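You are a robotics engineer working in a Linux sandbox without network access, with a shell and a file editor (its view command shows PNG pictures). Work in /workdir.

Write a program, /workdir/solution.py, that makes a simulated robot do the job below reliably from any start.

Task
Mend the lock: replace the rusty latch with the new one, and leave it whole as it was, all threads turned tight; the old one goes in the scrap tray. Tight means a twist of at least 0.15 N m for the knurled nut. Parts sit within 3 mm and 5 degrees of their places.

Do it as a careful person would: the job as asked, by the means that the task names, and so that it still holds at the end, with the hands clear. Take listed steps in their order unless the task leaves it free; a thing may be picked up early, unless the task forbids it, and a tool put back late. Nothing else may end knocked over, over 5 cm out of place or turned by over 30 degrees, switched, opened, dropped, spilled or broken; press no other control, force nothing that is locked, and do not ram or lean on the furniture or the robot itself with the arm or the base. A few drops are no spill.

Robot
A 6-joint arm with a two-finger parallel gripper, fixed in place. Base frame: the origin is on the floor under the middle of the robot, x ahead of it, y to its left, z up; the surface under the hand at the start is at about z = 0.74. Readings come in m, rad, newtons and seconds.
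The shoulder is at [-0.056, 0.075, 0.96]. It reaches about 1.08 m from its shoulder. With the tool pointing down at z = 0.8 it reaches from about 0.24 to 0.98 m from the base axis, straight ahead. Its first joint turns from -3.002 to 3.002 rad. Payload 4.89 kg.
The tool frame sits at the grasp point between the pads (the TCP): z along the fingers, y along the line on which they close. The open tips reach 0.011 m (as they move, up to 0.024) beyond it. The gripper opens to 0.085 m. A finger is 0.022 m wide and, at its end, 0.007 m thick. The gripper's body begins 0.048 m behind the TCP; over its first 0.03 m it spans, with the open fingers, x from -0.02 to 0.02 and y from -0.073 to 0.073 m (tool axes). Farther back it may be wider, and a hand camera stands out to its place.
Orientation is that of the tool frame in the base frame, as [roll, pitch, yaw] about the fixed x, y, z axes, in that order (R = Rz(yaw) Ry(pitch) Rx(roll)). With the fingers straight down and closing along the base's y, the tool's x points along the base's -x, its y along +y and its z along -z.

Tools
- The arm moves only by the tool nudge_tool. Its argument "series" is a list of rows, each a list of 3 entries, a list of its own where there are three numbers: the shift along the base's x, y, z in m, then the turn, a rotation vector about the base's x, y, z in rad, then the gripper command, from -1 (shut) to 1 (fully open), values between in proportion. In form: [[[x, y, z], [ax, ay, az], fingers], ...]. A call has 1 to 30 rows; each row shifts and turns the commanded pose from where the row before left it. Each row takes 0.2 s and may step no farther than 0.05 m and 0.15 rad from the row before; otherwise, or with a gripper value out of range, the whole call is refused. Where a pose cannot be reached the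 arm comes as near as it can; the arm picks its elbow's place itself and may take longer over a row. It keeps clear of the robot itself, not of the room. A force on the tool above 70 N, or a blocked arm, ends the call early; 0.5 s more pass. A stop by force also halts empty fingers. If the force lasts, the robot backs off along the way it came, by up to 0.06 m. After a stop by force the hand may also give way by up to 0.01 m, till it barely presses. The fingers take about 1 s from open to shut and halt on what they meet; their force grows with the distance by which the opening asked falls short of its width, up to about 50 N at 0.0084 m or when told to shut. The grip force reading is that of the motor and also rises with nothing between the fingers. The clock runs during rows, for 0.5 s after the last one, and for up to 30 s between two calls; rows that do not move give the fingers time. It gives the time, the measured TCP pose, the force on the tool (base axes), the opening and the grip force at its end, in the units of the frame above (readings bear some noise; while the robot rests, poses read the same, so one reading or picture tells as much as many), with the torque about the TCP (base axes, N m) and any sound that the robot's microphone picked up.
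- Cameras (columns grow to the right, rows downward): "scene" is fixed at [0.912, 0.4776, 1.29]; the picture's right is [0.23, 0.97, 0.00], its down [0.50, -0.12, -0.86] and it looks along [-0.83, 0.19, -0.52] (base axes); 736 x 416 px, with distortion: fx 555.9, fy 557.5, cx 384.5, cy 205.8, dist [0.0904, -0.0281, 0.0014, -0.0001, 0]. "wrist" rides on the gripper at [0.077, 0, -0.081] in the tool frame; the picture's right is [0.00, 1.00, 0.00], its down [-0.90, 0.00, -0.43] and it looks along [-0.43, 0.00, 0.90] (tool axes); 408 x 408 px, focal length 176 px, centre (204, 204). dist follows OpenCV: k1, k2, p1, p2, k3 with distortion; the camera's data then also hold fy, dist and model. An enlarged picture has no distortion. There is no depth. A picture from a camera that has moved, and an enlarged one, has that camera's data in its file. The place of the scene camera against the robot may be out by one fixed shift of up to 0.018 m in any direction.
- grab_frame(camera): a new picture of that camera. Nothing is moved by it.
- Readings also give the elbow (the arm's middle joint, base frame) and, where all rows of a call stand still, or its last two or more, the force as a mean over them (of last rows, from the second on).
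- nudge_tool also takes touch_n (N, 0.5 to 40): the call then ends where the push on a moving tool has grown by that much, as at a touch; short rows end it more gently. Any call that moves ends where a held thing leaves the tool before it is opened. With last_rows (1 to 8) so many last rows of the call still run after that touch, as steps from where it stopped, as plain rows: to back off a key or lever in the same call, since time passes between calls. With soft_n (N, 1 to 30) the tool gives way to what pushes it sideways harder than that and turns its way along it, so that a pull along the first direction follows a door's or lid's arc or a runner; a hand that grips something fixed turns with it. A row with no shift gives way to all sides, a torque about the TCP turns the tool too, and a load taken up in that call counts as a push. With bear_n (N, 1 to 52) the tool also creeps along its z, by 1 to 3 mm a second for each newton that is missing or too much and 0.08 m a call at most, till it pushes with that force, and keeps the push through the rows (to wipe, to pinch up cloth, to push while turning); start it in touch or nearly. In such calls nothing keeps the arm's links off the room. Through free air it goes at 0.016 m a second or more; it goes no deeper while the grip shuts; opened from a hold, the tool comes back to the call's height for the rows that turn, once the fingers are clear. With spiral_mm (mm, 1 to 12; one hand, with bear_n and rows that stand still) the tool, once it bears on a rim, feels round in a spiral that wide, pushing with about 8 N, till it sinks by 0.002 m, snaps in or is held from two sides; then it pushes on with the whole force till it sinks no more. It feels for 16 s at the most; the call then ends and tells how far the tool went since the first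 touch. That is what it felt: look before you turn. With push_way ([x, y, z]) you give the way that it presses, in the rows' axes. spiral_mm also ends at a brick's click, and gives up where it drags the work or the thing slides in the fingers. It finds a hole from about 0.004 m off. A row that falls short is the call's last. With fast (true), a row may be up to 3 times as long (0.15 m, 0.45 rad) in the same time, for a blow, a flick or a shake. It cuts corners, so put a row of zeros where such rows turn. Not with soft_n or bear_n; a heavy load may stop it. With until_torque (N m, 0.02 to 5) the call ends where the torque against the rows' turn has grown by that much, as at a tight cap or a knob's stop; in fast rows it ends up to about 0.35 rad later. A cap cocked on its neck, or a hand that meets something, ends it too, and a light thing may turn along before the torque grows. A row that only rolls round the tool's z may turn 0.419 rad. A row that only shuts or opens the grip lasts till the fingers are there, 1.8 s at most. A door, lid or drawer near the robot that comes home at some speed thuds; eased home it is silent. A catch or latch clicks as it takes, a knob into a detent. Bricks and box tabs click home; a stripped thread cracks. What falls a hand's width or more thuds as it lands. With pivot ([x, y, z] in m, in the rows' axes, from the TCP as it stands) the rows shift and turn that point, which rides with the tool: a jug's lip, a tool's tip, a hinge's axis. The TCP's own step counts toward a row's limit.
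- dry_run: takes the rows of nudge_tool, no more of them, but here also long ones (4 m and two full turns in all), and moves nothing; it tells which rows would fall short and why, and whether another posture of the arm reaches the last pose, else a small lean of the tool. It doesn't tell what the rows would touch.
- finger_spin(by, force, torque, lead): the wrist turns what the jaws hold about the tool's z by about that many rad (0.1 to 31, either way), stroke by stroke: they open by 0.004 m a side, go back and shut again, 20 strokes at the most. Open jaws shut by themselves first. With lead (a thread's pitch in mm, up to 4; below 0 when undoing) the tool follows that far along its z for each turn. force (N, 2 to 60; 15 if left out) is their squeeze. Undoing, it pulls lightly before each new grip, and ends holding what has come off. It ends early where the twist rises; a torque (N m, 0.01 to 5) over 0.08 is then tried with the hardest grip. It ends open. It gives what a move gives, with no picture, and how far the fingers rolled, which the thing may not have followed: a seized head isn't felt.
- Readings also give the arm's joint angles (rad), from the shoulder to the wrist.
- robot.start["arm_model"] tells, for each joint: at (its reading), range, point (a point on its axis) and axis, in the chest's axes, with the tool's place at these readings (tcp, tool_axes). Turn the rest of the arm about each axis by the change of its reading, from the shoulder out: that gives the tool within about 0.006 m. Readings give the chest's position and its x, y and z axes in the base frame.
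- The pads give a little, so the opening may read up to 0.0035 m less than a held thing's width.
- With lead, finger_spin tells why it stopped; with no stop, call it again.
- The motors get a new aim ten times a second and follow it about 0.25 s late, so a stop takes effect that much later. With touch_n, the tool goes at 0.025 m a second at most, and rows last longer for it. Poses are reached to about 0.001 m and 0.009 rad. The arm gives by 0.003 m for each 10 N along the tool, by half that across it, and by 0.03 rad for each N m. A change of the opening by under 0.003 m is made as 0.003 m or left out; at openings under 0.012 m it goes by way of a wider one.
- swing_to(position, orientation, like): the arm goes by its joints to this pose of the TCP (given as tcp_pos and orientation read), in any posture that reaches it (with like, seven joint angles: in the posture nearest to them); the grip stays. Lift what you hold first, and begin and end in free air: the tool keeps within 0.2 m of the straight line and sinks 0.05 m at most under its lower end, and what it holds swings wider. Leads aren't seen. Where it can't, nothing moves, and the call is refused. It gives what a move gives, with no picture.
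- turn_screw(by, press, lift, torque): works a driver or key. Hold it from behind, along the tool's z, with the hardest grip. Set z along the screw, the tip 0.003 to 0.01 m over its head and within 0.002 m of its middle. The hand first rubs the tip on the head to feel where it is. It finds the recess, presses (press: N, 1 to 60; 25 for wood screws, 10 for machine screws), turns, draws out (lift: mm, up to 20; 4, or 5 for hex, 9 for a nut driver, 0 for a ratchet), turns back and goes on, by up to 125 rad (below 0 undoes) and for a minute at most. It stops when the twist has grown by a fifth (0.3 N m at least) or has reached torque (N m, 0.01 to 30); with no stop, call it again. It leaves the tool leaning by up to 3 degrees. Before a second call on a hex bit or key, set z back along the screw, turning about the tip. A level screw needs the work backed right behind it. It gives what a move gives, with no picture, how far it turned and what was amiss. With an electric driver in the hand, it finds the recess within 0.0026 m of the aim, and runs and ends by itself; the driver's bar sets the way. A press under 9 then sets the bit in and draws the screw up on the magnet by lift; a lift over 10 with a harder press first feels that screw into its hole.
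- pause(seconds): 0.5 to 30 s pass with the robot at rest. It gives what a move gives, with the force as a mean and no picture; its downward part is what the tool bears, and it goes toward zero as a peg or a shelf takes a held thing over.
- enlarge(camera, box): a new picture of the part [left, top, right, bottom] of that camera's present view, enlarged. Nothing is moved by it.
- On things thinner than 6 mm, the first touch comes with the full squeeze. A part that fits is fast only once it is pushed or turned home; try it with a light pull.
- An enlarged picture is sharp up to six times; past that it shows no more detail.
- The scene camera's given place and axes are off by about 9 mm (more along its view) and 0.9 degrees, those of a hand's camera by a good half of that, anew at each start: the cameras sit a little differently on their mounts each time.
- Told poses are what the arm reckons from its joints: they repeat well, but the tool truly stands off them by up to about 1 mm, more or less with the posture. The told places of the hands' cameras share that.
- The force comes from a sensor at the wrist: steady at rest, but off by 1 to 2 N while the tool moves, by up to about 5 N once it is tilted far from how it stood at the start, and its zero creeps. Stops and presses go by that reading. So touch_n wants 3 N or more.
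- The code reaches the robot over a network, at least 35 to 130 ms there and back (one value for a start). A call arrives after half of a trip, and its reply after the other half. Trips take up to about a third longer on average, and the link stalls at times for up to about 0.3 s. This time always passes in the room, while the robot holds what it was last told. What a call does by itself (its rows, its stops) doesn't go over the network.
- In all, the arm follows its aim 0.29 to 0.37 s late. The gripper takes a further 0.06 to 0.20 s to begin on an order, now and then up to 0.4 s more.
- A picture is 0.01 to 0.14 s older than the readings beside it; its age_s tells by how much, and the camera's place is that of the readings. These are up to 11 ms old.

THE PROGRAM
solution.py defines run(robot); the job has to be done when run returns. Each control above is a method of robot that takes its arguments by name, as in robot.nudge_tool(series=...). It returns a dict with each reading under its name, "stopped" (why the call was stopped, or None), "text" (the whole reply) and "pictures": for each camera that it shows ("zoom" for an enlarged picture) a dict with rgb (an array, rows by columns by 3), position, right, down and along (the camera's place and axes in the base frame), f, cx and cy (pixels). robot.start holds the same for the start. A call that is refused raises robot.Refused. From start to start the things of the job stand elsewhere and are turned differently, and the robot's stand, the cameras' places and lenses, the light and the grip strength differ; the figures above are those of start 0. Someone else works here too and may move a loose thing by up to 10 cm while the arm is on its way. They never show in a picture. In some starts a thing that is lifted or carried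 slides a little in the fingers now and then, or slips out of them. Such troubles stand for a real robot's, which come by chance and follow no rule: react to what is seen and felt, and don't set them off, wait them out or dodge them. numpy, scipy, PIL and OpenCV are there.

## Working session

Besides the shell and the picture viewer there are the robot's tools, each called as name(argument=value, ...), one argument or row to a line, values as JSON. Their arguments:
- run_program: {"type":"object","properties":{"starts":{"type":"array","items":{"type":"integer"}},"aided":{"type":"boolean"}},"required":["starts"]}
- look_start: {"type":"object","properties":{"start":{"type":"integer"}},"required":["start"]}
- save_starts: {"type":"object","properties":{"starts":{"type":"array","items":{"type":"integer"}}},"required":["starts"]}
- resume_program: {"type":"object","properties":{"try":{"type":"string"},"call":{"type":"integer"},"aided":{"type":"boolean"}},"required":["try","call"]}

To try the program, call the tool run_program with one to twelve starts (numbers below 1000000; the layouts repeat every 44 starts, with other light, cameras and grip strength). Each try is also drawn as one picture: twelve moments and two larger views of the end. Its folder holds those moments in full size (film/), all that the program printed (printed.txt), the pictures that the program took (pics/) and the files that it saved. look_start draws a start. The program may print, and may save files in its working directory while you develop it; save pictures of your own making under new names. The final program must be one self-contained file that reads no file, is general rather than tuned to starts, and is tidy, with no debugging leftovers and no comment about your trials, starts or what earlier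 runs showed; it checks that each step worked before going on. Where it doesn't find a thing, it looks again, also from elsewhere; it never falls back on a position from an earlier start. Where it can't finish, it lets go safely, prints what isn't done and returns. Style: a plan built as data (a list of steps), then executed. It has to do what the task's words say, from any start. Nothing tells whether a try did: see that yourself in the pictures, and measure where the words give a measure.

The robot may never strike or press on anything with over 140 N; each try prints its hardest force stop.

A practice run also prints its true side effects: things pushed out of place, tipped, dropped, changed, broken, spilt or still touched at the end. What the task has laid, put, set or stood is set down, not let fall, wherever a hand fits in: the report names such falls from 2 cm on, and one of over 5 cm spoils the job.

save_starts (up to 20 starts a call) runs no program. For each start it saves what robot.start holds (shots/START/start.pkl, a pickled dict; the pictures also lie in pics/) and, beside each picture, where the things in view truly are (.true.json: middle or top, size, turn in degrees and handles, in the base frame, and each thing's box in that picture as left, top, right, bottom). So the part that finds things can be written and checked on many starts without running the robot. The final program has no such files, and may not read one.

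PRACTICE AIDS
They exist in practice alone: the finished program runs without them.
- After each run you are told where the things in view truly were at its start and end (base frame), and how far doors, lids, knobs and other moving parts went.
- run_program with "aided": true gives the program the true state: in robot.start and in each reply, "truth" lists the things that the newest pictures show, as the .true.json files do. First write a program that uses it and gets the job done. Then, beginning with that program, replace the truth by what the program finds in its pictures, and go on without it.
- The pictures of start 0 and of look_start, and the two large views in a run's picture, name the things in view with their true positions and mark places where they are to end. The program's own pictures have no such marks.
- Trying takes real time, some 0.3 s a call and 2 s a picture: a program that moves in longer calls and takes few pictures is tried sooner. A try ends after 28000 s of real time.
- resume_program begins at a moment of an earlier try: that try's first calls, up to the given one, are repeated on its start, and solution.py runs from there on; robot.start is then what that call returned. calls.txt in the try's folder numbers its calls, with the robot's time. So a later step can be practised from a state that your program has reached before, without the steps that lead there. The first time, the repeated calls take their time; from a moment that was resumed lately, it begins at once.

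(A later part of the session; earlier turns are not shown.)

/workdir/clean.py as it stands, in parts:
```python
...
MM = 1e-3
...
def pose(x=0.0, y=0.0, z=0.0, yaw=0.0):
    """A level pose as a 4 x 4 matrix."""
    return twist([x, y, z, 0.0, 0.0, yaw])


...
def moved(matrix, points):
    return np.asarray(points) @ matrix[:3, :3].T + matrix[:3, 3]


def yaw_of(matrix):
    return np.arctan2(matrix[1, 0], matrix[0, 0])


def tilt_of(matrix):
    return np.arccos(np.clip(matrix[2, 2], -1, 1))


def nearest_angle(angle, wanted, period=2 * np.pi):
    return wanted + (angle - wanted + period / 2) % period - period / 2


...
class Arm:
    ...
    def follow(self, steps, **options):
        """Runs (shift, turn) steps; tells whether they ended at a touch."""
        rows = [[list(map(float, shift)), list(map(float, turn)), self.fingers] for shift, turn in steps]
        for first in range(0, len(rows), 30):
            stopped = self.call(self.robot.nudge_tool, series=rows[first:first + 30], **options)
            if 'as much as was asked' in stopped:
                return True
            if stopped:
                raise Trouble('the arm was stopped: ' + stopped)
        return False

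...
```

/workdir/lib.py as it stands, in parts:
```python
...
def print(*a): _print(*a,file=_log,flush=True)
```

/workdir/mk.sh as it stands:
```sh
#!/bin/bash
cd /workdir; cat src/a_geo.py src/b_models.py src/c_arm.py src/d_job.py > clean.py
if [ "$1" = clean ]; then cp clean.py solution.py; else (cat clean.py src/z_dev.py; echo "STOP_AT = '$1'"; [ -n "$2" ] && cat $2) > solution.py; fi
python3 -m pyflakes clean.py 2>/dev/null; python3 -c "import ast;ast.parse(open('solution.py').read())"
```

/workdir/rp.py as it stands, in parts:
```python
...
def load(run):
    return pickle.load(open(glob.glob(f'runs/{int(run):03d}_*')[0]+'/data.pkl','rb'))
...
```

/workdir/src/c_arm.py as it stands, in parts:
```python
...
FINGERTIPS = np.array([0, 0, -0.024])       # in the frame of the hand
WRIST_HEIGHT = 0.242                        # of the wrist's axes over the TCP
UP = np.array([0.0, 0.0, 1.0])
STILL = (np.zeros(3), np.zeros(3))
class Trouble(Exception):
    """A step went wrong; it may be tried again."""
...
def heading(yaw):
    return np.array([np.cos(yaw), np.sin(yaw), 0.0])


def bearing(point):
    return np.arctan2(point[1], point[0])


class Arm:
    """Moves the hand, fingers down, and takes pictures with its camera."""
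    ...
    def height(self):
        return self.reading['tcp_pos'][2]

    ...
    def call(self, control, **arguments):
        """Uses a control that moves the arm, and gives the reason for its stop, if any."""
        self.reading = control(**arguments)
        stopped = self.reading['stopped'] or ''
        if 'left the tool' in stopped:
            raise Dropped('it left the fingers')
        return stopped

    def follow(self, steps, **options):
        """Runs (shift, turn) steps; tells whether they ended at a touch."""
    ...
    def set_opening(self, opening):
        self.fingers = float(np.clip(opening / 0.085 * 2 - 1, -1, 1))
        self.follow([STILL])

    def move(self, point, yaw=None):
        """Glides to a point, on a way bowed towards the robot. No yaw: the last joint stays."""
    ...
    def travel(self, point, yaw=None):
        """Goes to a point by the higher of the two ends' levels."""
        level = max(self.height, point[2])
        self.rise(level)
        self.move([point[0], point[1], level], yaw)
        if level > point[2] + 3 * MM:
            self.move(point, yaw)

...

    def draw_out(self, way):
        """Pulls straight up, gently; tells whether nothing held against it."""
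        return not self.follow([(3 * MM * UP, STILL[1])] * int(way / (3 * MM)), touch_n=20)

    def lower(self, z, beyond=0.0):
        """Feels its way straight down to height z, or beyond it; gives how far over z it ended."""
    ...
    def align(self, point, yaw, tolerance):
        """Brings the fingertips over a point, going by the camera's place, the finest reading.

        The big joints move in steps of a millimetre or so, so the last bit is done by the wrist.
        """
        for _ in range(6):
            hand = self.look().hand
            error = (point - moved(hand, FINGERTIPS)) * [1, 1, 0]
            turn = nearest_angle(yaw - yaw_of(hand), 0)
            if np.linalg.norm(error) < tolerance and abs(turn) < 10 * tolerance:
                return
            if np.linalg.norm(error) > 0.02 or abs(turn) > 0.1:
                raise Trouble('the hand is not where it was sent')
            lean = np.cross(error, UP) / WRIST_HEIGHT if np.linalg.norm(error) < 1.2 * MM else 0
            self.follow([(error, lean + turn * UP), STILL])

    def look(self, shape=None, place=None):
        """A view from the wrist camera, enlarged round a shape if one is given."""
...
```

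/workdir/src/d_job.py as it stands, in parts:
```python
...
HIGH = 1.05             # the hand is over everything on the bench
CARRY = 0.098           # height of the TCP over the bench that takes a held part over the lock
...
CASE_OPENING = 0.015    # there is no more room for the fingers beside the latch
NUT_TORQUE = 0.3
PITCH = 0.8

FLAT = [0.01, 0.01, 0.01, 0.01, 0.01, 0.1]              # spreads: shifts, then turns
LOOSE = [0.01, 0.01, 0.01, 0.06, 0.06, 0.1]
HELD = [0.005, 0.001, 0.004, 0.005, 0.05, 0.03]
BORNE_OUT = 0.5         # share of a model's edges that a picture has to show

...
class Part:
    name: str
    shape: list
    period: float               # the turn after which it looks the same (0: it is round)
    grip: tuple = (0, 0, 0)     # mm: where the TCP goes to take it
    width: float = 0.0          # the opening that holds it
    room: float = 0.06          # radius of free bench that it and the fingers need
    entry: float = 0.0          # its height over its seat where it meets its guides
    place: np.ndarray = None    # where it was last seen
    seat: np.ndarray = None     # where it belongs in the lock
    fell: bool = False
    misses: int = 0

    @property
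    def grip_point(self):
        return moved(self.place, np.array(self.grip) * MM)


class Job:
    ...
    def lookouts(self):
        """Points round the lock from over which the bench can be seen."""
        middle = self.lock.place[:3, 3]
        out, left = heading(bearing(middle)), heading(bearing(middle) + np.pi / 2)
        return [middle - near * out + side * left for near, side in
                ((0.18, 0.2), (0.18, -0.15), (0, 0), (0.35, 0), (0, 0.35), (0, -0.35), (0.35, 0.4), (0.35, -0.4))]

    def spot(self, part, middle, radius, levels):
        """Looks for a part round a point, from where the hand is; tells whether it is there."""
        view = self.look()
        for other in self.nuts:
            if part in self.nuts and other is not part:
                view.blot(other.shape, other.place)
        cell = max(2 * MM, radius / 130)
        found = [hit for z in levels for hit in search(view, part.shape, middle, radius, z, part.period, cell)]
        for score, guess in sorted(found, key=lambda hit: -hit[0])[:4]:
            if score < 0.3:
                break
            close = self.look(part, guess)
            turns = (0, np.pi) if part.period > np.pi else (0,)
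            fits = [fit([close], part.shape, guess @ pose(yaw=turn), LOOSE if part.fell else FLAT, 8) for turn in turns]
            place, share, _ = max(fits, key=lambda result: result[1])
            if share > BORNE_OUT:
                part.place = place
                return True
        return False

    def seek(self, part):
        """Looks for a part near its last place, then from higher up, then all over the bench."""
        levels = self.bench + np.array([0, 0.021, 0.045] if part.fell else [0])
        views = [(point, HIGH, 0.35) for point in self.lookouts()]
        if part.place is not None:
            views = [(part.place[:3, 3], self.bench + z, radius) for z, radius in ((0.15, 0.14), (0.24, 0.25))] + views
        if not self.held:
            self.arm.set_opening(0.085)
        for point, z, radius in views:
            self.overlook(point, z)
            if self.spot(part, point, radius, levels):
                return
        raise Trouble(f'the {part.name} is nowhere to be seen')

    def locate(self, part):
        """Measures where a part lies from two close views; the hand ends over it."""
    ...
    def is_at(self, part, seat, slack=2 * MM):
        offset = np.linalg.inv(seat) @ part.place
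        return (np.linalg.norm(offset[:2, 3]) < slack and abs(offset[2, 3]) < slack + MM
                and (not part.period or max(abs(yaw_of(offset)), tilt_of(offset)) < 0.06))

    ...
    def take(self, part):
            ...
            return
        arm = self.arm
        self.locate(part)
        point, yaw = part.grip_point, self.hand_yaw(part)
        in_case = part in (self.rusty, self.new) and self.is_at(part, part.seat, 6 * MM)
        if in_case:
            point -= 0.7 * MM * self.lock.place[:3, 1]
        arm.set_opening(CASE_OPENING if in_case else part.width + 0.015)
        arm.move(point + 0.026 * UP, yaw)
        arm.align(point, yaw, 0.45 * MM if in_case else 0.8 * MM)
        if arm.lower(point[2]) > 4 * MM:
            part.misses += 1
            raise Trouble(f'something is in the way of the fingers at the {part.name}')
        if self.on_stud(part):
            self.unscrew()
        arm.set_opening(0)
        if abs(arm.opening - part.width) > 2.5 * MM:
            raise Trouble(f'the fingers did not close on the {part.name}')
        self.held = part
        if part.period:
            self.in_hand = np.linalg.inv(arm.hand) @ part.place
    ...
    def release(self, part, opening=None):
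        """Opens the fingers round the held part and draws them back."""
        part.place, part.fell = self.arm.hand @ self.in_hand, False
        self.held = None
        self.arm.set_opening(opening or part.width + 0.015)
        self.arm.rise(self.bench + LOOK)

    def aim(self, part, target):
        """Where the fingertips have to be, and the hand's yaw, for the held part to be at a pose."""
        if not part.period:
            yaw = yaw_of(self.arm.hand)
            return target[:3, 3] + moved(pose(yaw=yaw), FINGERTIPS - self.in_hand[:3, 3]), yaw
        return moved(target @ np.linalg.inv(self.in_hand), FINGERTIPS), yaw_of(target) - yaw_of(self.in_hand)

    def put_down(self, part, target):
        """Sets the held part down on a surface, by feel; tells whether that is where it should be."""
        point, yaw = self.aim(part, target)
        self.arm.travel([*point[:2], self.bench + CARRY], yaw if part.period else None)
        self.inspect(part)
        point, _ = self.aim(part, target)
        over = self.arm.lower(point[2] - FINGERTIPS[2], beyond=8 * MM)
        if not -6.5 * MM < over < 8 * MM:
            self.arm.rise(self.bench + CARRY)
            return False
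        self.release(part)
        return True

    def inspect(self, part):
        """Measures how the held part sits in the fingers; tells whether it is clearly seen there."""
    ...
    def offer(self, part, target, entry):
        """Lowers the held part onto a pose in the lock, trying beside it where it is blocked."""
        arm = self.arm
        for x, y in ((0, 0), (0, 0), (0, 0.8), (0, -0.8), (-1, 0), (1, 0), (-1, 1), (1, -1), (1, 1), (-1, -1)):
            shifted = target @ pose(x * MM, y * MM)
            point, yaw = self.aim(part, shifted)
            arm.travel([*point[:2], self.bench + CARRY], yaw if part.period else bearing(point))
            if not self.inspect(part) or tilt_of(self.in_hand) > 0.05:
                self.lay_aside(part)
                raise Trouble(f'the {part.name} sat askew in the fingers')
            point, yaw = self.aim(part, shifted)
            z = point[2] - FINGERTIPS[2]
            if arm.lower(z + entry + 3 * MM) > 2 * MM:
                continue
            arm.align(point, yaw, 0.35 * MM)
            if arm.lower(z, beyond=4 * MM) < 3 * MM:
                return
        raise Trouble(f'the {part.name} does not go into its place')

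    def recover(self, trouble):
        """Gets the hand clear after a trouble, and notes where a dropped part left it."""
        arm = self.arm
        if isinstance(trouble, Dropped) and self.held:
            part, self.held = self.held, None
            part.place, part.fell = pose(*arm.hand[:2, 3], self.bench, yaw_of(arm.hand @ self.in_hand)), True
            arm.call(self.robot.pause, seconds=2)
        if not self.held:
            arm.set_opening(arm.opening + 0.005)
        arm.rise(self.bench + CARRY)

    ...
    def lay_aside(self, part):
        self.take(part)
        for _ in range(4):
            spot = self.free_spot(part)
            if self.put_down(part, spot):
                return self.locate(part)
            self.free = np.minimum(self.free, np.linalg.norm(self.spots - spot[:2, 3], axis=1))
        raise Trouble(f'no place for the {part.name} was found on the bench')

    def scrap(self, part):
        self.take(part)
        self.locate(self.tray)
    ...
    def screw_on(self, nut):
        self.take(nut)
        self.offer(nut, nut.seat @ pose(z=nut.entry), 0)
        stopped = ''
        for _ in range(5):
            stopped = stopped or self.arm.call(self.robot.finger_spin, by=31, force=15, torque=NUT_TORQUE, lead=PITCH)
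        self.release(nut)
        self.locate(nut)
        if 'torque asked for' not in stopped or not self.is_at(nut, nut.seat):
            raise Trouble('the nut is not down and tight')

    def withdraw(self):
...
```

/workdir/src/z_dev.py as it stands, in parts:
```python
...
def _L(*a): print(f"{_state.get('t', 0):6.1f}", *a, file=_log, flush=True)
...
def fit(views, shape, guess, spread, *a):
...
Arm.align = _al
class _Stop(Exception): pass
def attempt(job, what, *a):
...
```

View /workdir/start0/pics/000_scene.png

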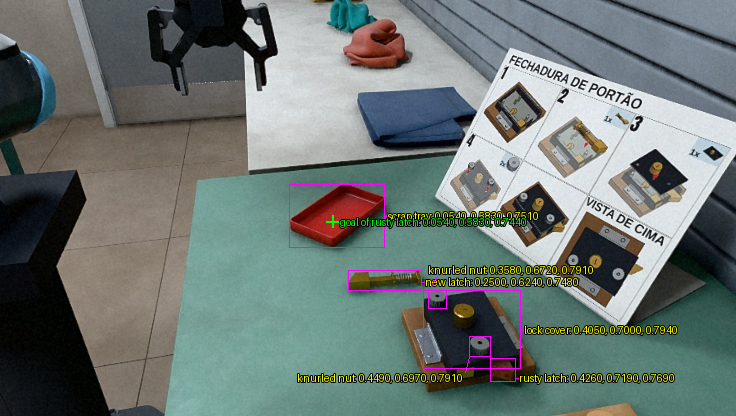

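```bash
cd /workdir && ls runs runs/016_start21 && sed 's/nudge_tool //; s/ F \[[^]]*\]//' runs/016_*/log.txt | cut -c1-170
```

```text
runs:
004_start0
005_start0
006_start0
007_start0
008_start0
009_start0
010_start0
011_start0
012_start0
013_start0
013_start14
013_start21
013_start26
013_start29
013_start3
013_start30
013_start34
013_start37
013_start38
013_start39
013_start8
014_start21
015_start28
016_start21
017_start21
018_start21
019_start21

runs/016_start21:
calls.txt
data.pkl
film
film.png
log.txt
pics
printed.txt
solution.py
   0.0 STEP find the lock call 0 cpu 0
   0.0   search 0 0.65@0.472,0.692 0.50@0.472,0.664 0.46@0.288,0.868
   9.5   search 1 0.89@0.464,0.700 0.51@0.284,0.886 0.47@0.415,0.840
   9.5   fit#0 spot lock [2] 0.93 (464.5 702.5 776.4 | 0.1 0.0 0.1)  T[0.455, 0.7, 0.794] 0.0 0
   9.5   fit#1 spot lock [2] 0.56 (464.6 702.7 776.0 | 0.2 0.2 -179.9)  T[0.455, 0.7, 0.794] 0.0 0
   9.5 STEP calibrate the wrist camera call 5 cpu 3
  13.5   fit#2 calibrate lock [3] 0.90 (464.0 701.8 782.0 | 0.0 -0.0 0.1) mount [-0.   2.5 -5.1  2.1 -0.7 -0.3] T[0.455, 0.7, 0.794] 0.0 0
  17.9   fit#3 calibrate lock [3, 4] 0.90 (455.2 699.2 782.0 | -0.0 -0.0 0.1) mount [ 6.  -4.2 -7.9  0.8 -0.6 -0.5] T[0.455, 0.7, 0.794] 0.0 0
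  22.4   fit#4 calibrate lock [4, 5] 0.90 (456.0 699.8 781.9 | -0.1 -0.1 -0.9) mount [ 7.6 -3.  -7.3  1.9 -9.1 13.7] T[0.455, 0.7, 0.794] 0.0 0
  27.3   fit#5 calibrate lock [5, 6] 0.90 (455.6 699.5 781.9 | -0.1 0.1 -0.4) mount [ 6.1 -2.8 -7.5  4.6 -2.7  8.7] T[0.455, 0.7, 0.794] 0.0 0
  32.9   fit#6 calibrate lock [6, 7] 0.89 (455.6 699.4 781.8 | -0.1 0.1 -0.5) mount [ 6.1 -2.8 -7.5  4.6 -2.9  9.3] T[0.455, 0.7, 0.794] 0.0 0
  37.7   fit#7 calibrate lock [7, 8] 0.89 (455.5 699.4 781.8 | -0.1 0.0 -0.4) mount [ 6.3 -3.  -7.5  4.  -3.4  7.1] T[0.455, 0.7, 0.794] 0.0 0
  37.7 STEP find the new latch and the scrap tray call 22 cpu 4
  53.8   search 11 0.70@0.112,0.625 0.47@0.139,0.623 0.44@0.071,0.628
  53.8   fit#8 spot new latch [12] 0.96 (112.8 624.5 737.0 | 0.3 -0.1 173.5)  T[0.114, 0.624, 0.748] 174.0 0
  53.8   fit#9 spot new latch [12] 0.39 (113.5 624.3 740.0 | 0.0 0.1 -6.4)  T[0.114, 0.624, 0.748] 174.0 0
  56.6   search 13 0.90@0.287,0.555 0.59@0.284,0.574 0.58@0.289,0.534
  56.6   fit#10 spot scrap tray [14] 0.87 (288.4 553.4 738.2 | 0.3 0.1 100.7)  T[0.288, 0.555, 0.751] -79.0 0
  56.6 STEP unscrew the first nut and lay it aside call 35 cpu 5
  64.2   fit#11 locate nut [15, 16] 0.95 (408.5 671.3 784.9 | 0.6 0.4 -0.4)  T[0.408, 0.672, 0.791] 0.0 0
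  68.3   align [[-1.0, 0.4, -2.4], [-0.0, 0.0, -2.6]]
  71.5     46 [408.  671.6 810.4] w 0.0363  
 139.6     47 finger_spin [407.8 672.  812.8] w 0.0328  ['fingers rolled: -15.01']
 216.6     48 finger_spin [407.3 671.8 814.8] w 0.0319  ['fingers rolled: -15.882']
 262.5     49 finger_spin [408.1 671.9 821.6] w 0.0209 it has come off its thread and is still held ['fingers rolled: -9.425']
 264.8     51 [408.  672.  830.8] w 0.0209  
 268.6   fit#12 inspect nut [19] 0.96 (440.3 566.9 811.8 | 0.0 1.0 172.2) hand (-0.5 -0.2 -25.8 | -0.0 1.0 0.0) T[0.439, 0.567, 0.818] 100.0 0
 274.2     55 [439.4 567.3 766.5] w 0.0209 stopped in row 25: the force on the tool changed by as much as was ask 
 287.3   fit#13 locate nut [20, 21] 1.00 (439.5 566.5 740.4 | 1.1 -0.4 172.2)  T[0.439, 0.567, 0.746] 100.0 0
 287.3 STEP unscrew the second nut and lay it aside call 62 cpu 5
 291.5   fit#14 locate nut [22, 23] 0.93 (499.4 696.0 785.4 | -0.4 0.2 -0.4)  T[0.499, 0.697, 0.791] 0.0 0
 295.2   align [[-1.0, 0.4, -2.8], [0.0, -0.1, 5.8]]
 298.2     72 [499.1 696.5 811.8] w 0.0361  
 367.6     73 finger_spin [499.1 696.6 813.9] w 0.0328  ['fingers rolled: -15.184']
 431.0     74 finger_spin [498.8 697.  816.5] w 0.0328  ['fingers rolled: -12.566']
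 477.1     75 finger_spin [499.1 697.3 822.9] w 0.022 it has come off its thread and is still held ['fingers rolled: -9.425']
 479.3     77 [499.2 696.9 831.7] w 0.022  
 483.2   fit#15 inspect nut [26] 0.99 (324.8 699.2 811.3 | -0.1 1.0 -174.4) hand (-1.2 -0.1 -27.0 | -0.0 1.3 0.0) T[0.323, 0.699, 0.816] -50.0 1
 488.5     81 [323.8 699.4 768.5] w 0.022 stopped in row 23: the force on the tool changed by as much as was ask 
 501.4   fit#16 locate nut [27, 28] 0.98 (324.0 699.2 739.0 | 0.5 0.1 -174.4)  T[0.323, 0.7, 0.746] -51.0 0
 501.4 STEP lift the cover off call 88 cpu 6
 506.6   fit#17 locate cover [29, 30] 0.89 (455.6 699.4 782.1 | 0.6 0.2 -0.3)  T[0.455, 0.7, 0.794] 0.0 0
 511.6   align [[-0.4, 0.7, 0.7], [0.5, -1.0, 0.7], [-0.7, 0.3, -5.5]]
 514.8     100 [449.6 693.4 811.3] w 0.0407  
 517.8     102 [449.4 693.4 823.3] w 0.026  
 522.6   fit#18 inspect cover [34] 0.99 (448.0 435.1 805.8 | 0.4 2.1 -0.0) hand (4.9 5.6 -32.4 | 0.7 2.1 -0.1) T[0.448, 0.436, 0.818] 0.0 3
 528.0     106 [441.5 429.6 772.2] w 0.026 stopped in row 23: the force on the tool changed by as much as was ask 
 536.0   fit#19 locate cover [35, 36] 0.96 (447.6 435.4 740.0 | -0.0 -0.1 -0.1)  T[0.447, 0.436, 0.752] 0.0 0
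 536.0 STEP put the rusty latch in the scrap tray call 113 cpu 6
 541.1   fit#20 locate rusty latch [37, 38] 0.91 (476.2 718.4 760.5 | -0.1 -0.3 -0.4)  T[0.476, 0.719, 0.769] 0.0 0
 545.3   align [[-1.2, -0.0, -1.8], [0.0, -0.3, -1.9]]
 548.3     123 [481.1 717.5 787.5] w 0.0147  
 551.9     125 [480.6 718.4 811.3] w 0.0099  
 561.9   fit#21 locate scrap tray [41, 42] 0.98 (288.3 554.0 739.4 | 0.3 0.5 100.8)  T[0.288, 0.555, 0.751] -79.0 0
 564.2   fit#22 inspect rusty latch [43] 0.98 (289.4 554.5 812.7 | 0.2 -1.4 100.6) hand (-4.5 -0.2 -25.4 | 0.1 -1.7 -0.5) T[0.289, 0.555, 0.82] 101.0 0
 569.7     135 [287.6 559.2 770.6] w 0.0099 stopped in row 24: the force on the tool changed by as much as was ask 
 577.9   fit#23 locate rusty latch [44, 45] 0.98 (289.0 554.2 743.6 | -0.1 -0.5 100.7)  T[0.289, 0.555, 0.752] 101.0 0
 580.8   fit#24 locate scrap tray [46, 47] 0.98 (288.7 554.3 739.5 | -0.2 -0.1 100.8)  T[0.288, 0.555, 0.751] -79.0 0
 580.8 STEP fit the new latch call 146 cpu 7
 587.7   fit#25 locate new latch [48, 49] 0.98 (113.8 623.7 740.7 | -0.1 -0.7 173.2)  T[0.114, 0.624, 0.748] 174.0 0
 592.0   align [[-1.0, 0.2, -2.8], [0.1, -0.3, -2.6]]
 595.2     156 [108.  624.6 767. ] w 0.0253  
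 599.1     158 [108.2 624.7 791. ] w 0.0099  
 610.6   fit#26 inspect new latch [52] 1.00 (477.9 718.4 809.1 | -0.0 -0.4 -1.3) hand (5.0 -0.5 -28.4 | -0.1 -0.6 179.3) T[0.477, 0.718, 0.817] -1.0 1
 613.7     163 [482.3 718.4 813.6] w 0.0099  
 620.9   align [[-1.9, -0.1, 7.2], [0.4, -0.2, 7.4], [-0.3, -0.2, -1.0], [-0.3, -0.2, -0.9], [-0.2, 0.8, -1.0], [0.5, -0.5, -1.1]]
 624.2     176 [481.  718.4 790.4] w 0.0099 stopped in row 14: the force on the tool changed by as much as was ask 
 640.0   fit#27 locate new latch [59, 60] 0.89 (475.8 718.1 760.6 | 0.1 0.2 -0.4)  T[0.475, 0.719, 0.769] 0.0 0
 640.0 STEP put the cover back call 184 cpu 7
 645.1   fit#28 locate cover [61, 62] 0.93 (447.8 435.4 739.7 | -0.1 -0.3 -0.1)  T[0.447, 0.436, 0.752] 0.0 0
 648.3   align [[-0.4, 0.3, -0.1]]
 651.3     192 [441.7 429.7 769. ] w 0.0416  
 654.3     194 [441.3 429.4 781.1] w 0.026  
 660.1   fit#29 inspect cover [64] 0.95 (455.2 699.7 806.3 | -0.0 1.2 2.3) hand (4.9 6.1 -31.7 | 0.0 1.4 2.7) T[0.455, 0.7, 0.818] 3.0 2
 662.6     198 [449.6 694.  824.1] w 0.026  
 669.8   align [[-0.2, -0.1, -46.3], [-0.4, -0.1, -0.9], [-0.4, -0.1, -1.2], [1.0, 0.3, -0.6], [-0.4, -0.1, -0.7], [-0.4, -0.2, -0.7]]
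 672.6     211 [449.1 694.2 813.7] w 0.026 stopped in row 11: the force on the tool changed by as much as was ask 
 680.3   fit#30 locate cover [71, 72] 0.91 (455.6 699.8 782.3 | 0.4 0.2 -0.2)  T[0.455, 0.7, 0.794] 0.0 0
 680.3 STEP screw the first nut tight call 218 cpu 8
 685.0   fit#31 locate nut [73, 74] 1.00 (439.6 566.5 740.1 | 2.2 -0.5 172.2)  T[0.439, 0.567, 0.746] 100.0 0
 689.1   align [[-0.7, 0.8, 2.8], [0.0, -0.6, 2.7]]
 692.3     228 [439.3 568.2 765.7] w 0.0361  
 695.2     230 [439.3 568.1 775.1] w 0.022  
 699.6   fit#32 inspect nut [77] 0.97 (408.4 670.1 812.9 | 0.3 -0.2 58.9) hand (-1.3 -0.2 -25.1 | -0.0 -0.0 -0.0) T[0.408, 0.671, 0.819] 107.0 1
 702.4     234 [408.4 671.7 819.2] w 0.022  
 703.6   align [[-0.3, 1.5, -0.2], [-0.0, -0.0, -0.8]]
 705.7     238 [408.4 672.3 815.6] w 0.0216 stopped in row 6: the force on the tool changed by as much as was aske 
 769.3     239 finger_spin [407.8 671.8 815. ] w 0.0328  ['fingers rolled: 18.5']
 832.9     240 finger_spin [408.2 671.8 813.6] w 0.0332  ['fingers rolled: 15.708']
 859.5     241 finger_spin [407.9 671.8 813.5] w 0.0319 the twist at the wrist rose to the torque asked for ['fingers rolled: 2.566']
 870.6   fit#33 locate nut [80, 81] 0.94 (408.3 671.1 785.4 | -0.5 -0.1 -42.2)  T[0.408, 0.672, 0.791] 138.0 0
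 870.6 STEP screw the second nut tight call 248 cpu 8
 873.8   fit#34 locate nut [82, 83] 0.98 (324.0 698.6 740.1 | 1.1 0.1 -174.4)  T[0.323, 0.7, 0.746] -51.0 0
 876.8   align [[0.1, 0.6, -1.0]]
 880.2     256 [323.7 699.  765.7] w 0.0361  
 883.0     258 [323.6 699.  774.8] w 0.0216  
 888.0   fit#35 inspect nut [85] 0.96 (500.7 695.8 813.0 | -0.3 0.7 54.3) hand (0.1 -0.3 -25.5 | 0.0 0.7 -0.0) T[0.5, 0.697, 0.819] -60.0 1
 890.9     262 [499.8 696.3 819.2] w 0.0216  
 896.9   align [[-1.0, 0.1, -0.6], [0.1, -0.5, -1.0], [0.3, 0.5, -0.7], [-0.1, -0.5, -0.6], [0.3, 0.5, -0.5], [-0.1, -0.3, -0.7]]
 899.0     274 [498.8 696.4 815.7] w 0.0211 stopped in row 7: the force on the tool changed by as much as was aske 
 963.8     275 finger_spin [499.  696.4 814.3] w 0.0319  ['fingers rolled: 18.5']
1025.7     276 finger_spin [499.2 696.9 812.7] w 0.0319  ['fingers rolled: 15.708']
1053.3     277 finger_spin [499.1 696.7 812.6] w 0.0319 the twist at the wrist rose to the torque asked for ['fingers rolled: 2.688']
1065.3   fit#36 locate nut [92, 93] 0.97 (499.2 696.3 785.4 | -1.1 0.9 -72.4)  T[0.499, 0.697, 0.791] -38.0 0
1065.3 STEP get the hand clear call 284 cpu 9
```

```bash
cd /workdir && for r in 017 018 019; do echo == $r; cat runs/${r}_*/printed.txt | cut -c1-220 | head -40; done; cat solution.py | tail -30; cat rp.py
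```

```text
== 017
grip 0.0211 [0.1, -0.09, -0.06] 2.105
tighter [(2.107, -0.07), (2.114, 0.01), (2.119, 0.07), (2.126, 0.12), (2.131, 0.11)]
looser [(2.128, -0.14), (2.121, -0.16), (2.107, -0.21), (2.1, -0.12), (2.087, -0.18), (2.08, -0.18), (2.068, -0.23), (2.059, -0.17), (2.047, -0.19), (2.04, -0.16), (2.028, -0.21), (2.021, -0.2), (1.972, -0.17), (1.916, -
== 018
zero [-0.01, -0.01, -0.02, -0.01]
grip 0.0211 [-0.05, -0.07, -0.06] 2.105
looser 2.01:-0.24 1.91:-0.16 1.81:-0.14 1.71:-0.09 1.61:-0.06 1.50:-0.03 1.40:-0.02 1.31:-0.03 1.21:-0.03 1.10:-0.03 1.01:-0.02 0.90:-0.03 0.80:-0.02 0.70:-0.03 0.60:-0.04 0.51:-0.03
tighter 0.61:-0.03 0.70:0.00 0.81:0.00 0.90:-0.02 1.00:-0.04 1.10:0.00 1.21:0.00 1.31:-0.01 1.40:0.01 1.50:0.00 1.60:0.01 1.70:0.03 1.80:0.08 1.90:0.09 2.00:0.17 2.10:0.22 2.20:0.26 2.29:0.30 2.40:0.23 2.50:0.18 2.60:0.1
looser 2.96:-0.02 2.87:-0.22 2.77:-0.24 2.67:-0.25 2.57:-0.17 2.47:-0.16 2.37:-0.18 2.26:-0.10 2.16:-0.05 2.06:-0.03 1.96:-0.02 1.86:-0.03
== 019
s: [0.4985, 0.6974, 0.8118]
orientation: [3.131, -0.012, 2.177]
ft_force: [0.5, -0.3, 0.9]
mean force: [0.4, -0.53, 0.56]
wrist_torque: [0.02, 0.04, 0.0]
gripper_width: 0.0323
grip_force: 0.1
joint angles: [0.843, 0.958, 0.0, 1.009, 1.981, 1.562, 1.808]
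elbow: [0.2861, 0.264, 1.204]
chest position: [-0.0001, -0.0, 0.9602]
chest axes: [[1.0, 0.0, 0.0], [0.0, 1.0, 0.0], [0.0, 0.0, 1.0]]
fingers rolled: 6.004
strokes: 3 1084.2 1.808
looser 1.72:-0.08 1.62:-0.21 1.52:-0.22 1.42:-0.26 1.31:-0.16 1.22:-0.24 1.11:-0.12 1.01:-0.11 0.91:-0.07 0.81:-0.03
-0.01 stopped in row 12: the torque grew by the amount asked; the commanded pose is now the measured one 1.232 [-0.12, 0.12, -0.19] [-0.07, -0.05, -0.04]
looser 1.12:-0.07 1.03:-0.04 0.92:-0.01 0.82:-0.03 0.72:-0.04 0.62:-0.01 0.53:-0.02 0.42:-0.01
import numpy as np
def run(robot):
    def row(turn,g,n=1,**k):
        return robot.nudge_tool(series=[[[0,0,0],[0,0,turn],g]]*n+([[[0,0,0],[0,0,0],g]]*3 if turn else []),**k)
    r=robot.finger_spin(by=6,force=15,torque=1.0,lead=0.8); print(r['text'][-420:], r['time'], r['joint angles'][6])
    def sweep(tag,step,n,lim=9):
        o=[]
        for i in range(n):
            r=row(step,-1); o.append(f"{r['joint angles'][6]:.2f}:{r['wrist_torque'][2]:.2f}")
            if abs(r['wrist_torque'][2])>lim: break
        print(tag,' '.join(o))
    row(0,-1); sweep('looser',0.1,10)
    row(0,-0.15); z=robot.pause(seconds=0.5)['wrist_torque'][2]; row(0,-1)
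    r=row(-0.04,-1,27,until_torque=0.22); print(z,r['stopped'],r['joint angles'][6],r['wrist_torque'],[robot.pause(seconds=0.5)['wrist_torque'][2] for _ in range(3)])
    sweep('looser',0.1,8)
import pickle,sys,glob
from clean import *
np.set_printoptions(precision=2,suppress=True,linewidth=170)
SH={'lock':lock_shape,'cover':cover_shape,'nut':nut_shape,'scrap tray':tray_shape,'rusty latch':lambda:latch_shape('rust'),'new latch':lambda:latch_shape('brass')}
def load(run):
    return pickle.load(open(glob.glob(f'runs/{int(run):03d}_*')[0]+'/data.pkl','rb'))
def view(d,i,mount=None,oldmask=True):
    r=d['rec'][i]; v=View(r['pic'],r['cast'],r['mount'] if mount is None else mount); v.hand=v.told@np.linalg.inv(CAMERA_IN_HAND)
    if oldmask: v.clear=np.unpackbits(r['clear'])[:v.clear.size].reshape(v.clear.shape).astype(np.float32)
    else: v.blot(gripper_shape(r['w']),v.hand)
    return v
def draw(v,shape=None,P=None,scale=1.2,txt=''):
    im=cv2.resize((255*(v.rgb[:,:,::-1]/255)**.85).astype(np.uint8),None,fx=scale,fy=scale,interpolation=cv2.INTER_CUBIC)
    cs,_=cv2.findContours((cv2.resize(v.clear,None,fx=scale,fy=scale)>.5).astype(np.uint8),cv2.RETR_LIST,cv2.CHAIN_APPROX_SIMPLE); cv2.drawContours(im,cs,-1,(255,128,0),1)
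    if shape:
        m=match_edges(v,shape,P,.8); g=m.gaps(P)
        for p,w,e in zip(v.pixels(moved(P,m.points)),m.merit,g):
            cv2.circle(im,tuple((((p+.5)*scale-.5)*16).astype(int)),16,(0,255,0) if w>.17 and abs(e)<.6 else (0,0,255),-1,cv2.LINE_AA,4)
    cv2.putText(im,txt,(5,18),0,.55,(255,0,255),2)
    return im
def grid(ims,fn='/tmp/a.png',cols=3):
    cols=min(cols,len(ims))
    while len(ims)%cols: ims.append(ims[0]*0)
    cv2.imwrite(fn,np.vstack([np.hstack(ims[i:i+cols]) for i in range(0,len(ims),cols)]))
if __name__=='__main__':
    ims=[]
    for a in sys.argv[1:]:
        run,items=a.split(':'); d=load(run)
        for it in items.split(','):
            if it[0]=='f':
                f=d['fits'][int(it[1:].rstrip('l'))]
                for i in f['ids'][-1 if it[-1]=='l' else -2:]: ims.append(draw(view(d,i),SH[f['name']](),f['out'][0],txt=f"{run} {it} {f['who']} {f['out'][1]:.2f}"))
            elif '.' in it:
                i,t=it.split('.'); v=view(d,int(i)); v.rgb=np.repeat(v.tints[t][:,:,None],3,2)*255; ims.append(draw(v,txt=it))
            else: ims.append(draw(view(d,int(it)),txt=f'{run} {it}'))
    grid(ims)
```

```bash
cd /workdir && cp -r src src_v1 && python3 - <<'E'
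import re
def sub(fn,a,b):
    s=open(fn).read(); assert s.count(a)==1,(fn,a,s.count(a)); open(fn,'w').write(s.replace(a,b))
A='src/c_arm.py'; J='src/d_job.py'
sub(A,'''        for _ in range(6):
            hand = self.look().hand
            error = (point - moved(hand, FINGERTIPS)) * [1, 1, 0]
            turn = nearest_angle(yaw - yaw_of(hand), 0)
            if np.linalg.norm(error) < tolerance and abs(turn) < 10 * tolerance:
                return
            if np.linalg.norm(error) > 0.02 or abs(turn) > 0.1:
                raise Trouble('the hand is not where it was sent')
            lean = np.cross(error, UP) / WRIST_HEIGHT if np.linalg.norm(error) < 1.2 * MM else 0
            self.follow([(error, lean + turn * UP), STILL])
''','''        for slack in tolerance * 1.17 ** np.arange(9):
            hand = self.look().hand
            error = (point - moved(hand, FINGERTIPS)) * [1, 1, 0]
            turn = nearest_angle(yaw - yaw_of(hand), 0)
            if np.linalg.norm(error) < slack and abs(turn) < 10 * slack:
                return
            if np.linalg.norm(error) > 0.02 or abs(turn) > 0.1:
                break
            lean = np.cross(error, UP) / WRIST_HEIGHT if np.linalg.norm(error) < 1.2 * MM else 0
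            self.follow([(error, lean + turn * UP), STILL])
        raise Trouble('the hand is not where it was sent')

    def tighten(self, torque):
        """Grips hard and turns clockwise, bit by bit, up to a torque; gives the most that it felt."""
        self.call(self.robot.pause, seconds=0.5)
        zero, felt = self.reading['wrist_torque'][2], [0.0]
        self.set_opening(0)
        while max(felt) < torque and len(felt) < 16:
            self.follow([(STILL[0], -0.06 * UP), STILL, STILL])
            felt.append(self.reading['wrist_torque'][2] - zero)
        return max(felt)
''')
sub(A,'''    def draw_out(self, way):''','''    def settle(self, goal):
        """Makes the small move to a pose's place and attitude, at the present height."""
        hand = self.hand
        shift = (goal[:3, 3] - hand[:3, 3]) * [1, 1, 0]
        turn = Rotation.from_matrix(goal[:3, :3] @ hand[:3, :3].T).as_rotvec()
        count = int(max(np.linalg.norm(shift) / 0.005, np.linalg.norm(turn) / 0.03)) + 1
        self.follow([(shift / count, turn / count)] * count + [STILL])

    def draw_out(self, way):''')
sub(J,'''NUT_TORQUE = 0.3
PITCH = 0.8

FLAT = [0.01, 0.01, 0.01, 0.01, 0.01, 0.1]              # spreads: shifts, then turns
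LOOSE = [0.01, 0.01, 0.01, 0.06, 0.06, 0.1]
HELD = [0.005, 0.001, 0.004, 0.005, 0.05, 0.03]
BORNE_OUT = 0.5 ''','''PITCH = 0.8             # mm
SNUG, AIMED_AT, TIGHT = 0.25, 0.29, 0.19    # N m: spun on, tightened, and the least that will do

LOOSE = [0.01, 0.01, 0.01, 0.06, 0.06, 0.1]             # spreads: shifts, then turns
HELD = [0.005, 0.001, 0.004, 0.005, 0.05, 0.03]
BORNE_OUT = 0.6 ''')
sub(J,'''    fell: bool = False
''','')
sub(J,'''            fits = [fit([close], part.shape, guess @ pose(yaw=turn), LOOSE if part.fell else FLAT, 8) for turn in turns]
            place, share, _ = max(fits, key=lambda result: result[1])
            if share > BORNE_OUT:
                part.place = place
                return True
        return False
''','''            fits = [fit([close], part.shape, guess @ pose(yaw=turn), LOOSE, 8) for turn in turns]
            place, share, _ = max(fits, key=lambda result: result[1])
            if share > BORNE_OUT and self.confirm(part, place, close):
                return True
        return False

    def confirm(self, part, place, view):
        """Takes a second view from nearer the robot, which tells a part from a picture of one."""
        here = self.arm.hand[:3, 3]
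        self.arm.move(here - 0.04 * heading(bearing(here)))
        place, share, _ = fit([view, self.look(part, place)], part.shape, place, LOOSE, 8)
        if share < BORNE_OUT or not -0.02 < place[2, 3] - self.bench < 0.065:
            self.arm.move(here)
            return False
        part.place = place
        return True
''')
sub(J,'''        levels = self.bench + np.array([0, 0.021, 0.045] if part.fell else [0])
        views = [(point, HIGH, 0.35) for point in self.lookouts()]
        if part.place is not None:
            views = [(part.place[:3, 3], self.bench + z, radius) for z, radius in ((0.15, 0.14), (0.24, 0.25))] + views
        if not self.held:
            self.arm.set_opening(0.085)
        for point, z, radius in views:
''','''        views = [(point, HIGH, 0.35, [self.bench]) for point in self.lookouts()]
        if part.place is not None:
            levels = self.bench + np.array([0, 0.021, 0.045])       # bench, lock case, cover
            views[:0] = [(part.place[:3, 3], self.bench + z, z, levels) for z in (0.15, 0.24)]
        if not self.held:
            self.arm.set_opening(0.085)
        for point, z, radius, levels in views:
''')
sub(J,'''        arm.move(point + 0.026 * UP, yaw)
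        arm.align(point, yaw, 0.45 * MM if in_case else 0.8 * MM)
        if arm.lower(point[2]) > 4 * MM:
            part.misses += 1
''','''        arm.move([*point[:2], arm.height], yaw)
        if not arm.approach(point + 0.026 * UP, point, yaw, 0.45 * MM if in_case else 0.7 * MM):
            part.misses += 1
''') if False else None
sub(J,'''        arm.move(point + 0.026 * UP, yaw)
        arm.align(point, yaw, 0.45 * MM if in_case else 0.8 * MM)
        if arm.lower(point[2]) > 4 * MM:
            part.misses += 1
''','''        arm.move([*point[:2], arm.height], yaw)
        if arm.lower(point[2] + 0.026) < 4 * MM:
            arm.align(point, yaw, 0.45 * MM if in_case else 0.7 * MM)
            arm.lower(point[2])
        if arm.height > point[2] + 4 * MM:
            part.misses += 1
''')
sub(J,'''        part.place, part.fell = self.arm.hand @ self.in_hand, False
''','''        part.place = self.arm.hand @ self.in_hand
''')
sub(J,'''            part.place, part.fell = pose(*arm.hand[:2, 3], self.bench, yaw_of(arm.hand @ self.in_hand)), True
''','''            part.place = pose(*arm.hand[:2, 3], self.bench, yaw_of(arm.hand @ self.in_hand))
''')
sub(J,'''        """Where the fingertips have to be, and the hand's yaw, for the held part to be at a pose."""
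        if not part.period:
            yaw = yaw_of(self.arm.hand)
            return target[:3, 3] + moved(pose(yaw=yaw), FINGERTIPS - self.in_hand[:3, 3]), yaw
        return moved(target @ np.linalg.inv(self.in_hand), FINGERTIPS), yaw_of(target) - yaw_of(self.in_hand)
''','''        """The pose of the hand that brings the held part to a pose. A round one is kept as it is."""
        if not part.period:
            return pose(*target[:3, 3], yaw_of(self.arm.hand)) @ pose(*-self.in_hand[:3, 3])
        return target @ np.linalg.inv(self.in_hand)
''')
sub(J,'''        point, yaw = self.aim(part, target)
        self.arm.travel([*point[:2], self.bench + CARRY], yaw if part.period else None)
        self.inspect(part)
        point, _ = self.aim(part, target)
        over = self.arm.lower(point[2] - FINGERTIPS[2], beyond=8 * MM)
''','''        goal = self.aim(part, target)
        self.arm.travel([*goal[:2, 3], self.bench + CARRY], yaw_of(goal) if part.period else None)
        self.inspect(part)
        goal = self.aim(part, target)
        if tilt_of(goal) < MAX_LEAN:
            self.arm.settle(goal)
        over = self.arm.lower(goal[2, 3], beyond=8 * MM)
''')
sub(J,'''            point, yaw = self.aim(part, shifted)
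            arm.travel([*point[:2], self.bench + CARRY], yaw if part.period else bearing(point))
            if not self.inspect(part) or tilt_of(self.in_hand) > 0.05:
                self.lay_aside(part)
                raise Trouble(f'the {part.name} sat askew in the fingers')
            point, yaw = self.aim(part, shifted)
            z = point[2] - FINGERTIPS[2]
            if arm.lower(z + entry + 3 * MM) > 2 * MM:
                continue
            arm.align(point, yaw, 0.35 * MM)
            if arm.lower(z, beyond=4 * MM) < 3 * MM:
                return
''','''            goal = self.aim(part, shifted)
            arm.travel([*goal[:2, 3], self.bench + CARRY], yaw_of(goal) if part.period else bearing(goal[:3, 3]))
            if not self.inspect(part) or tilt_of(self.in_hand) > (MAX_LEAN if part.period else MAX_LEAN / 2):
                self.lay_aside(part)
                raise Trouble(f'the {part.name} sat askew in the fingers')
            goal = self.aim(part, shifted)
            arm.settle(goal)
            if arm.lower(goal[2, 3] + entry + 3 * MM) > 2 * MM:
                continue
            arm.align(moved(goal, FINGERTIPS), yaw_of(goal), 0.35 * MM if part.period else 0.55 * MM)
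            if arm.lower(goal[2, 3], beyond=4 * MM) < 4 * MM:
                return
''')
sub(J,'''PITCH = 0.8 ''','''MAX_LEAN = 0.15         # the hand leans this much at most to make up for a part's tilt in the fingers
PITCH = 0.8 ''')
sub(J,'''        stopped = ''
        for _ in range(5):
            stopped = stopped or self.arm.call(self.robot.finger_spin, by=31, force=15, torque=NUT_TORQUE, lead=PITCH)
        self.release(nut)
        self.locate(nut)
        if 'torque asked for' not in stopped or not self.is_at(nut, nut.seat):
            raise Trouble('the nut is not down and tight')
''','''        for _ in range(4):
            if self.arm.call(self.robot.finger_spin, by=31, force=15, torque=SNUG, lead=PITCH):
                break
        torque = self.arm.tighten(AIMED_AT)
        self.release(nut)
        self.locate(nut)
        if torque < TIGHT or not self.is_at(nut, nut.seat):
            raise Trouble('the nut is not down and tight')
''')
Z='src/z_dev.py'
sub(Z,'''class _Stop(Exception): pass''','''_tighten = Arm.tighten
def _ti(s, t):
    E = []; f0 = s.follow
    def fl(*a, **k):
        r = f0(*a, **k); E.append(s.reading['wrist_torque'][2]); return r
    s.follow = fl
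    try: out = _tighten(s, t)
    finally: del s.follow
    _L('  tighten', f'{out:.2f}', E, 'grip', s.reading['grip_force'], 'F', s.reading['ft_force']); return out
Arm.tighten = _ti
class _Stop(Exception): pass''')
E
./mk.sh; grep -n "fixed\|lock" shots/0/pics/000_scene.true.json | head; python3 -c "
import json
for t in json.load(open('shots/0/pics/000_scene.true.json')): print(t)" 2>&1 | cut -c1-250
```

```text
1:{"time_s": 0.0, "things": [{"name": "new latch", "centre": [0.25, 0.624, 0.748], "size": [0.111, 0.022, 0.017], "yaw": -95.0, "tilt": 0, "foot_top_z": [0.74, 0.757], "box": [348, 270, 421, 290]}, {"name": "lock cover", "centre": [0.405, 0.7, 0.794], "size": [0.12, 0.086, 0.024], "yaw": 0.0, "tilt": 0, "foot_top_z": [0.782, 0.806], "box": [423, 290, 520, 368]}, {"name": "knurled nut", "centre": [0.358, 0.672, 0.791], "size": [0.022, 0.021, 0.013], "yaw": 0.0, "tilt": 0, "foot_top_z": [0.785, 0.798], "box": [428, 290, 446, 308]}, {"name": "knurled nut", "centre": [0.449, 0.697, 0.791], "size": [0.022, 0.021, 0.013], "yaw": 0.0, "tilt": 0, "foot_top_z": [0.785, 0.798], "box": [469, 336, 490, 356]}, {"name": "rusty latch", "centre": [0.426, 0.719, 0.769], "size": [0.111, 0.022, 0.017], "yaw": 0.0, "tilt": 0, "foot_top_z": [0.761, 0.778], "box": [490, 358, 515, 381]}, {"name": "scrap tray", "top": [0.054, 0.583, 0.744], "size": [0.148, 0.088], "yaw": -46.0}, {"name": "scrap tray", "centre": [0.054, 0.583, 0.751], "size": [0.16, 0.1, 0.022], "yaw": -46.0, "tilt": 0, "foot_top_z": [0.74, 0.762], "box": [289, 184, 384, 247]}]}
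time_s
things
```

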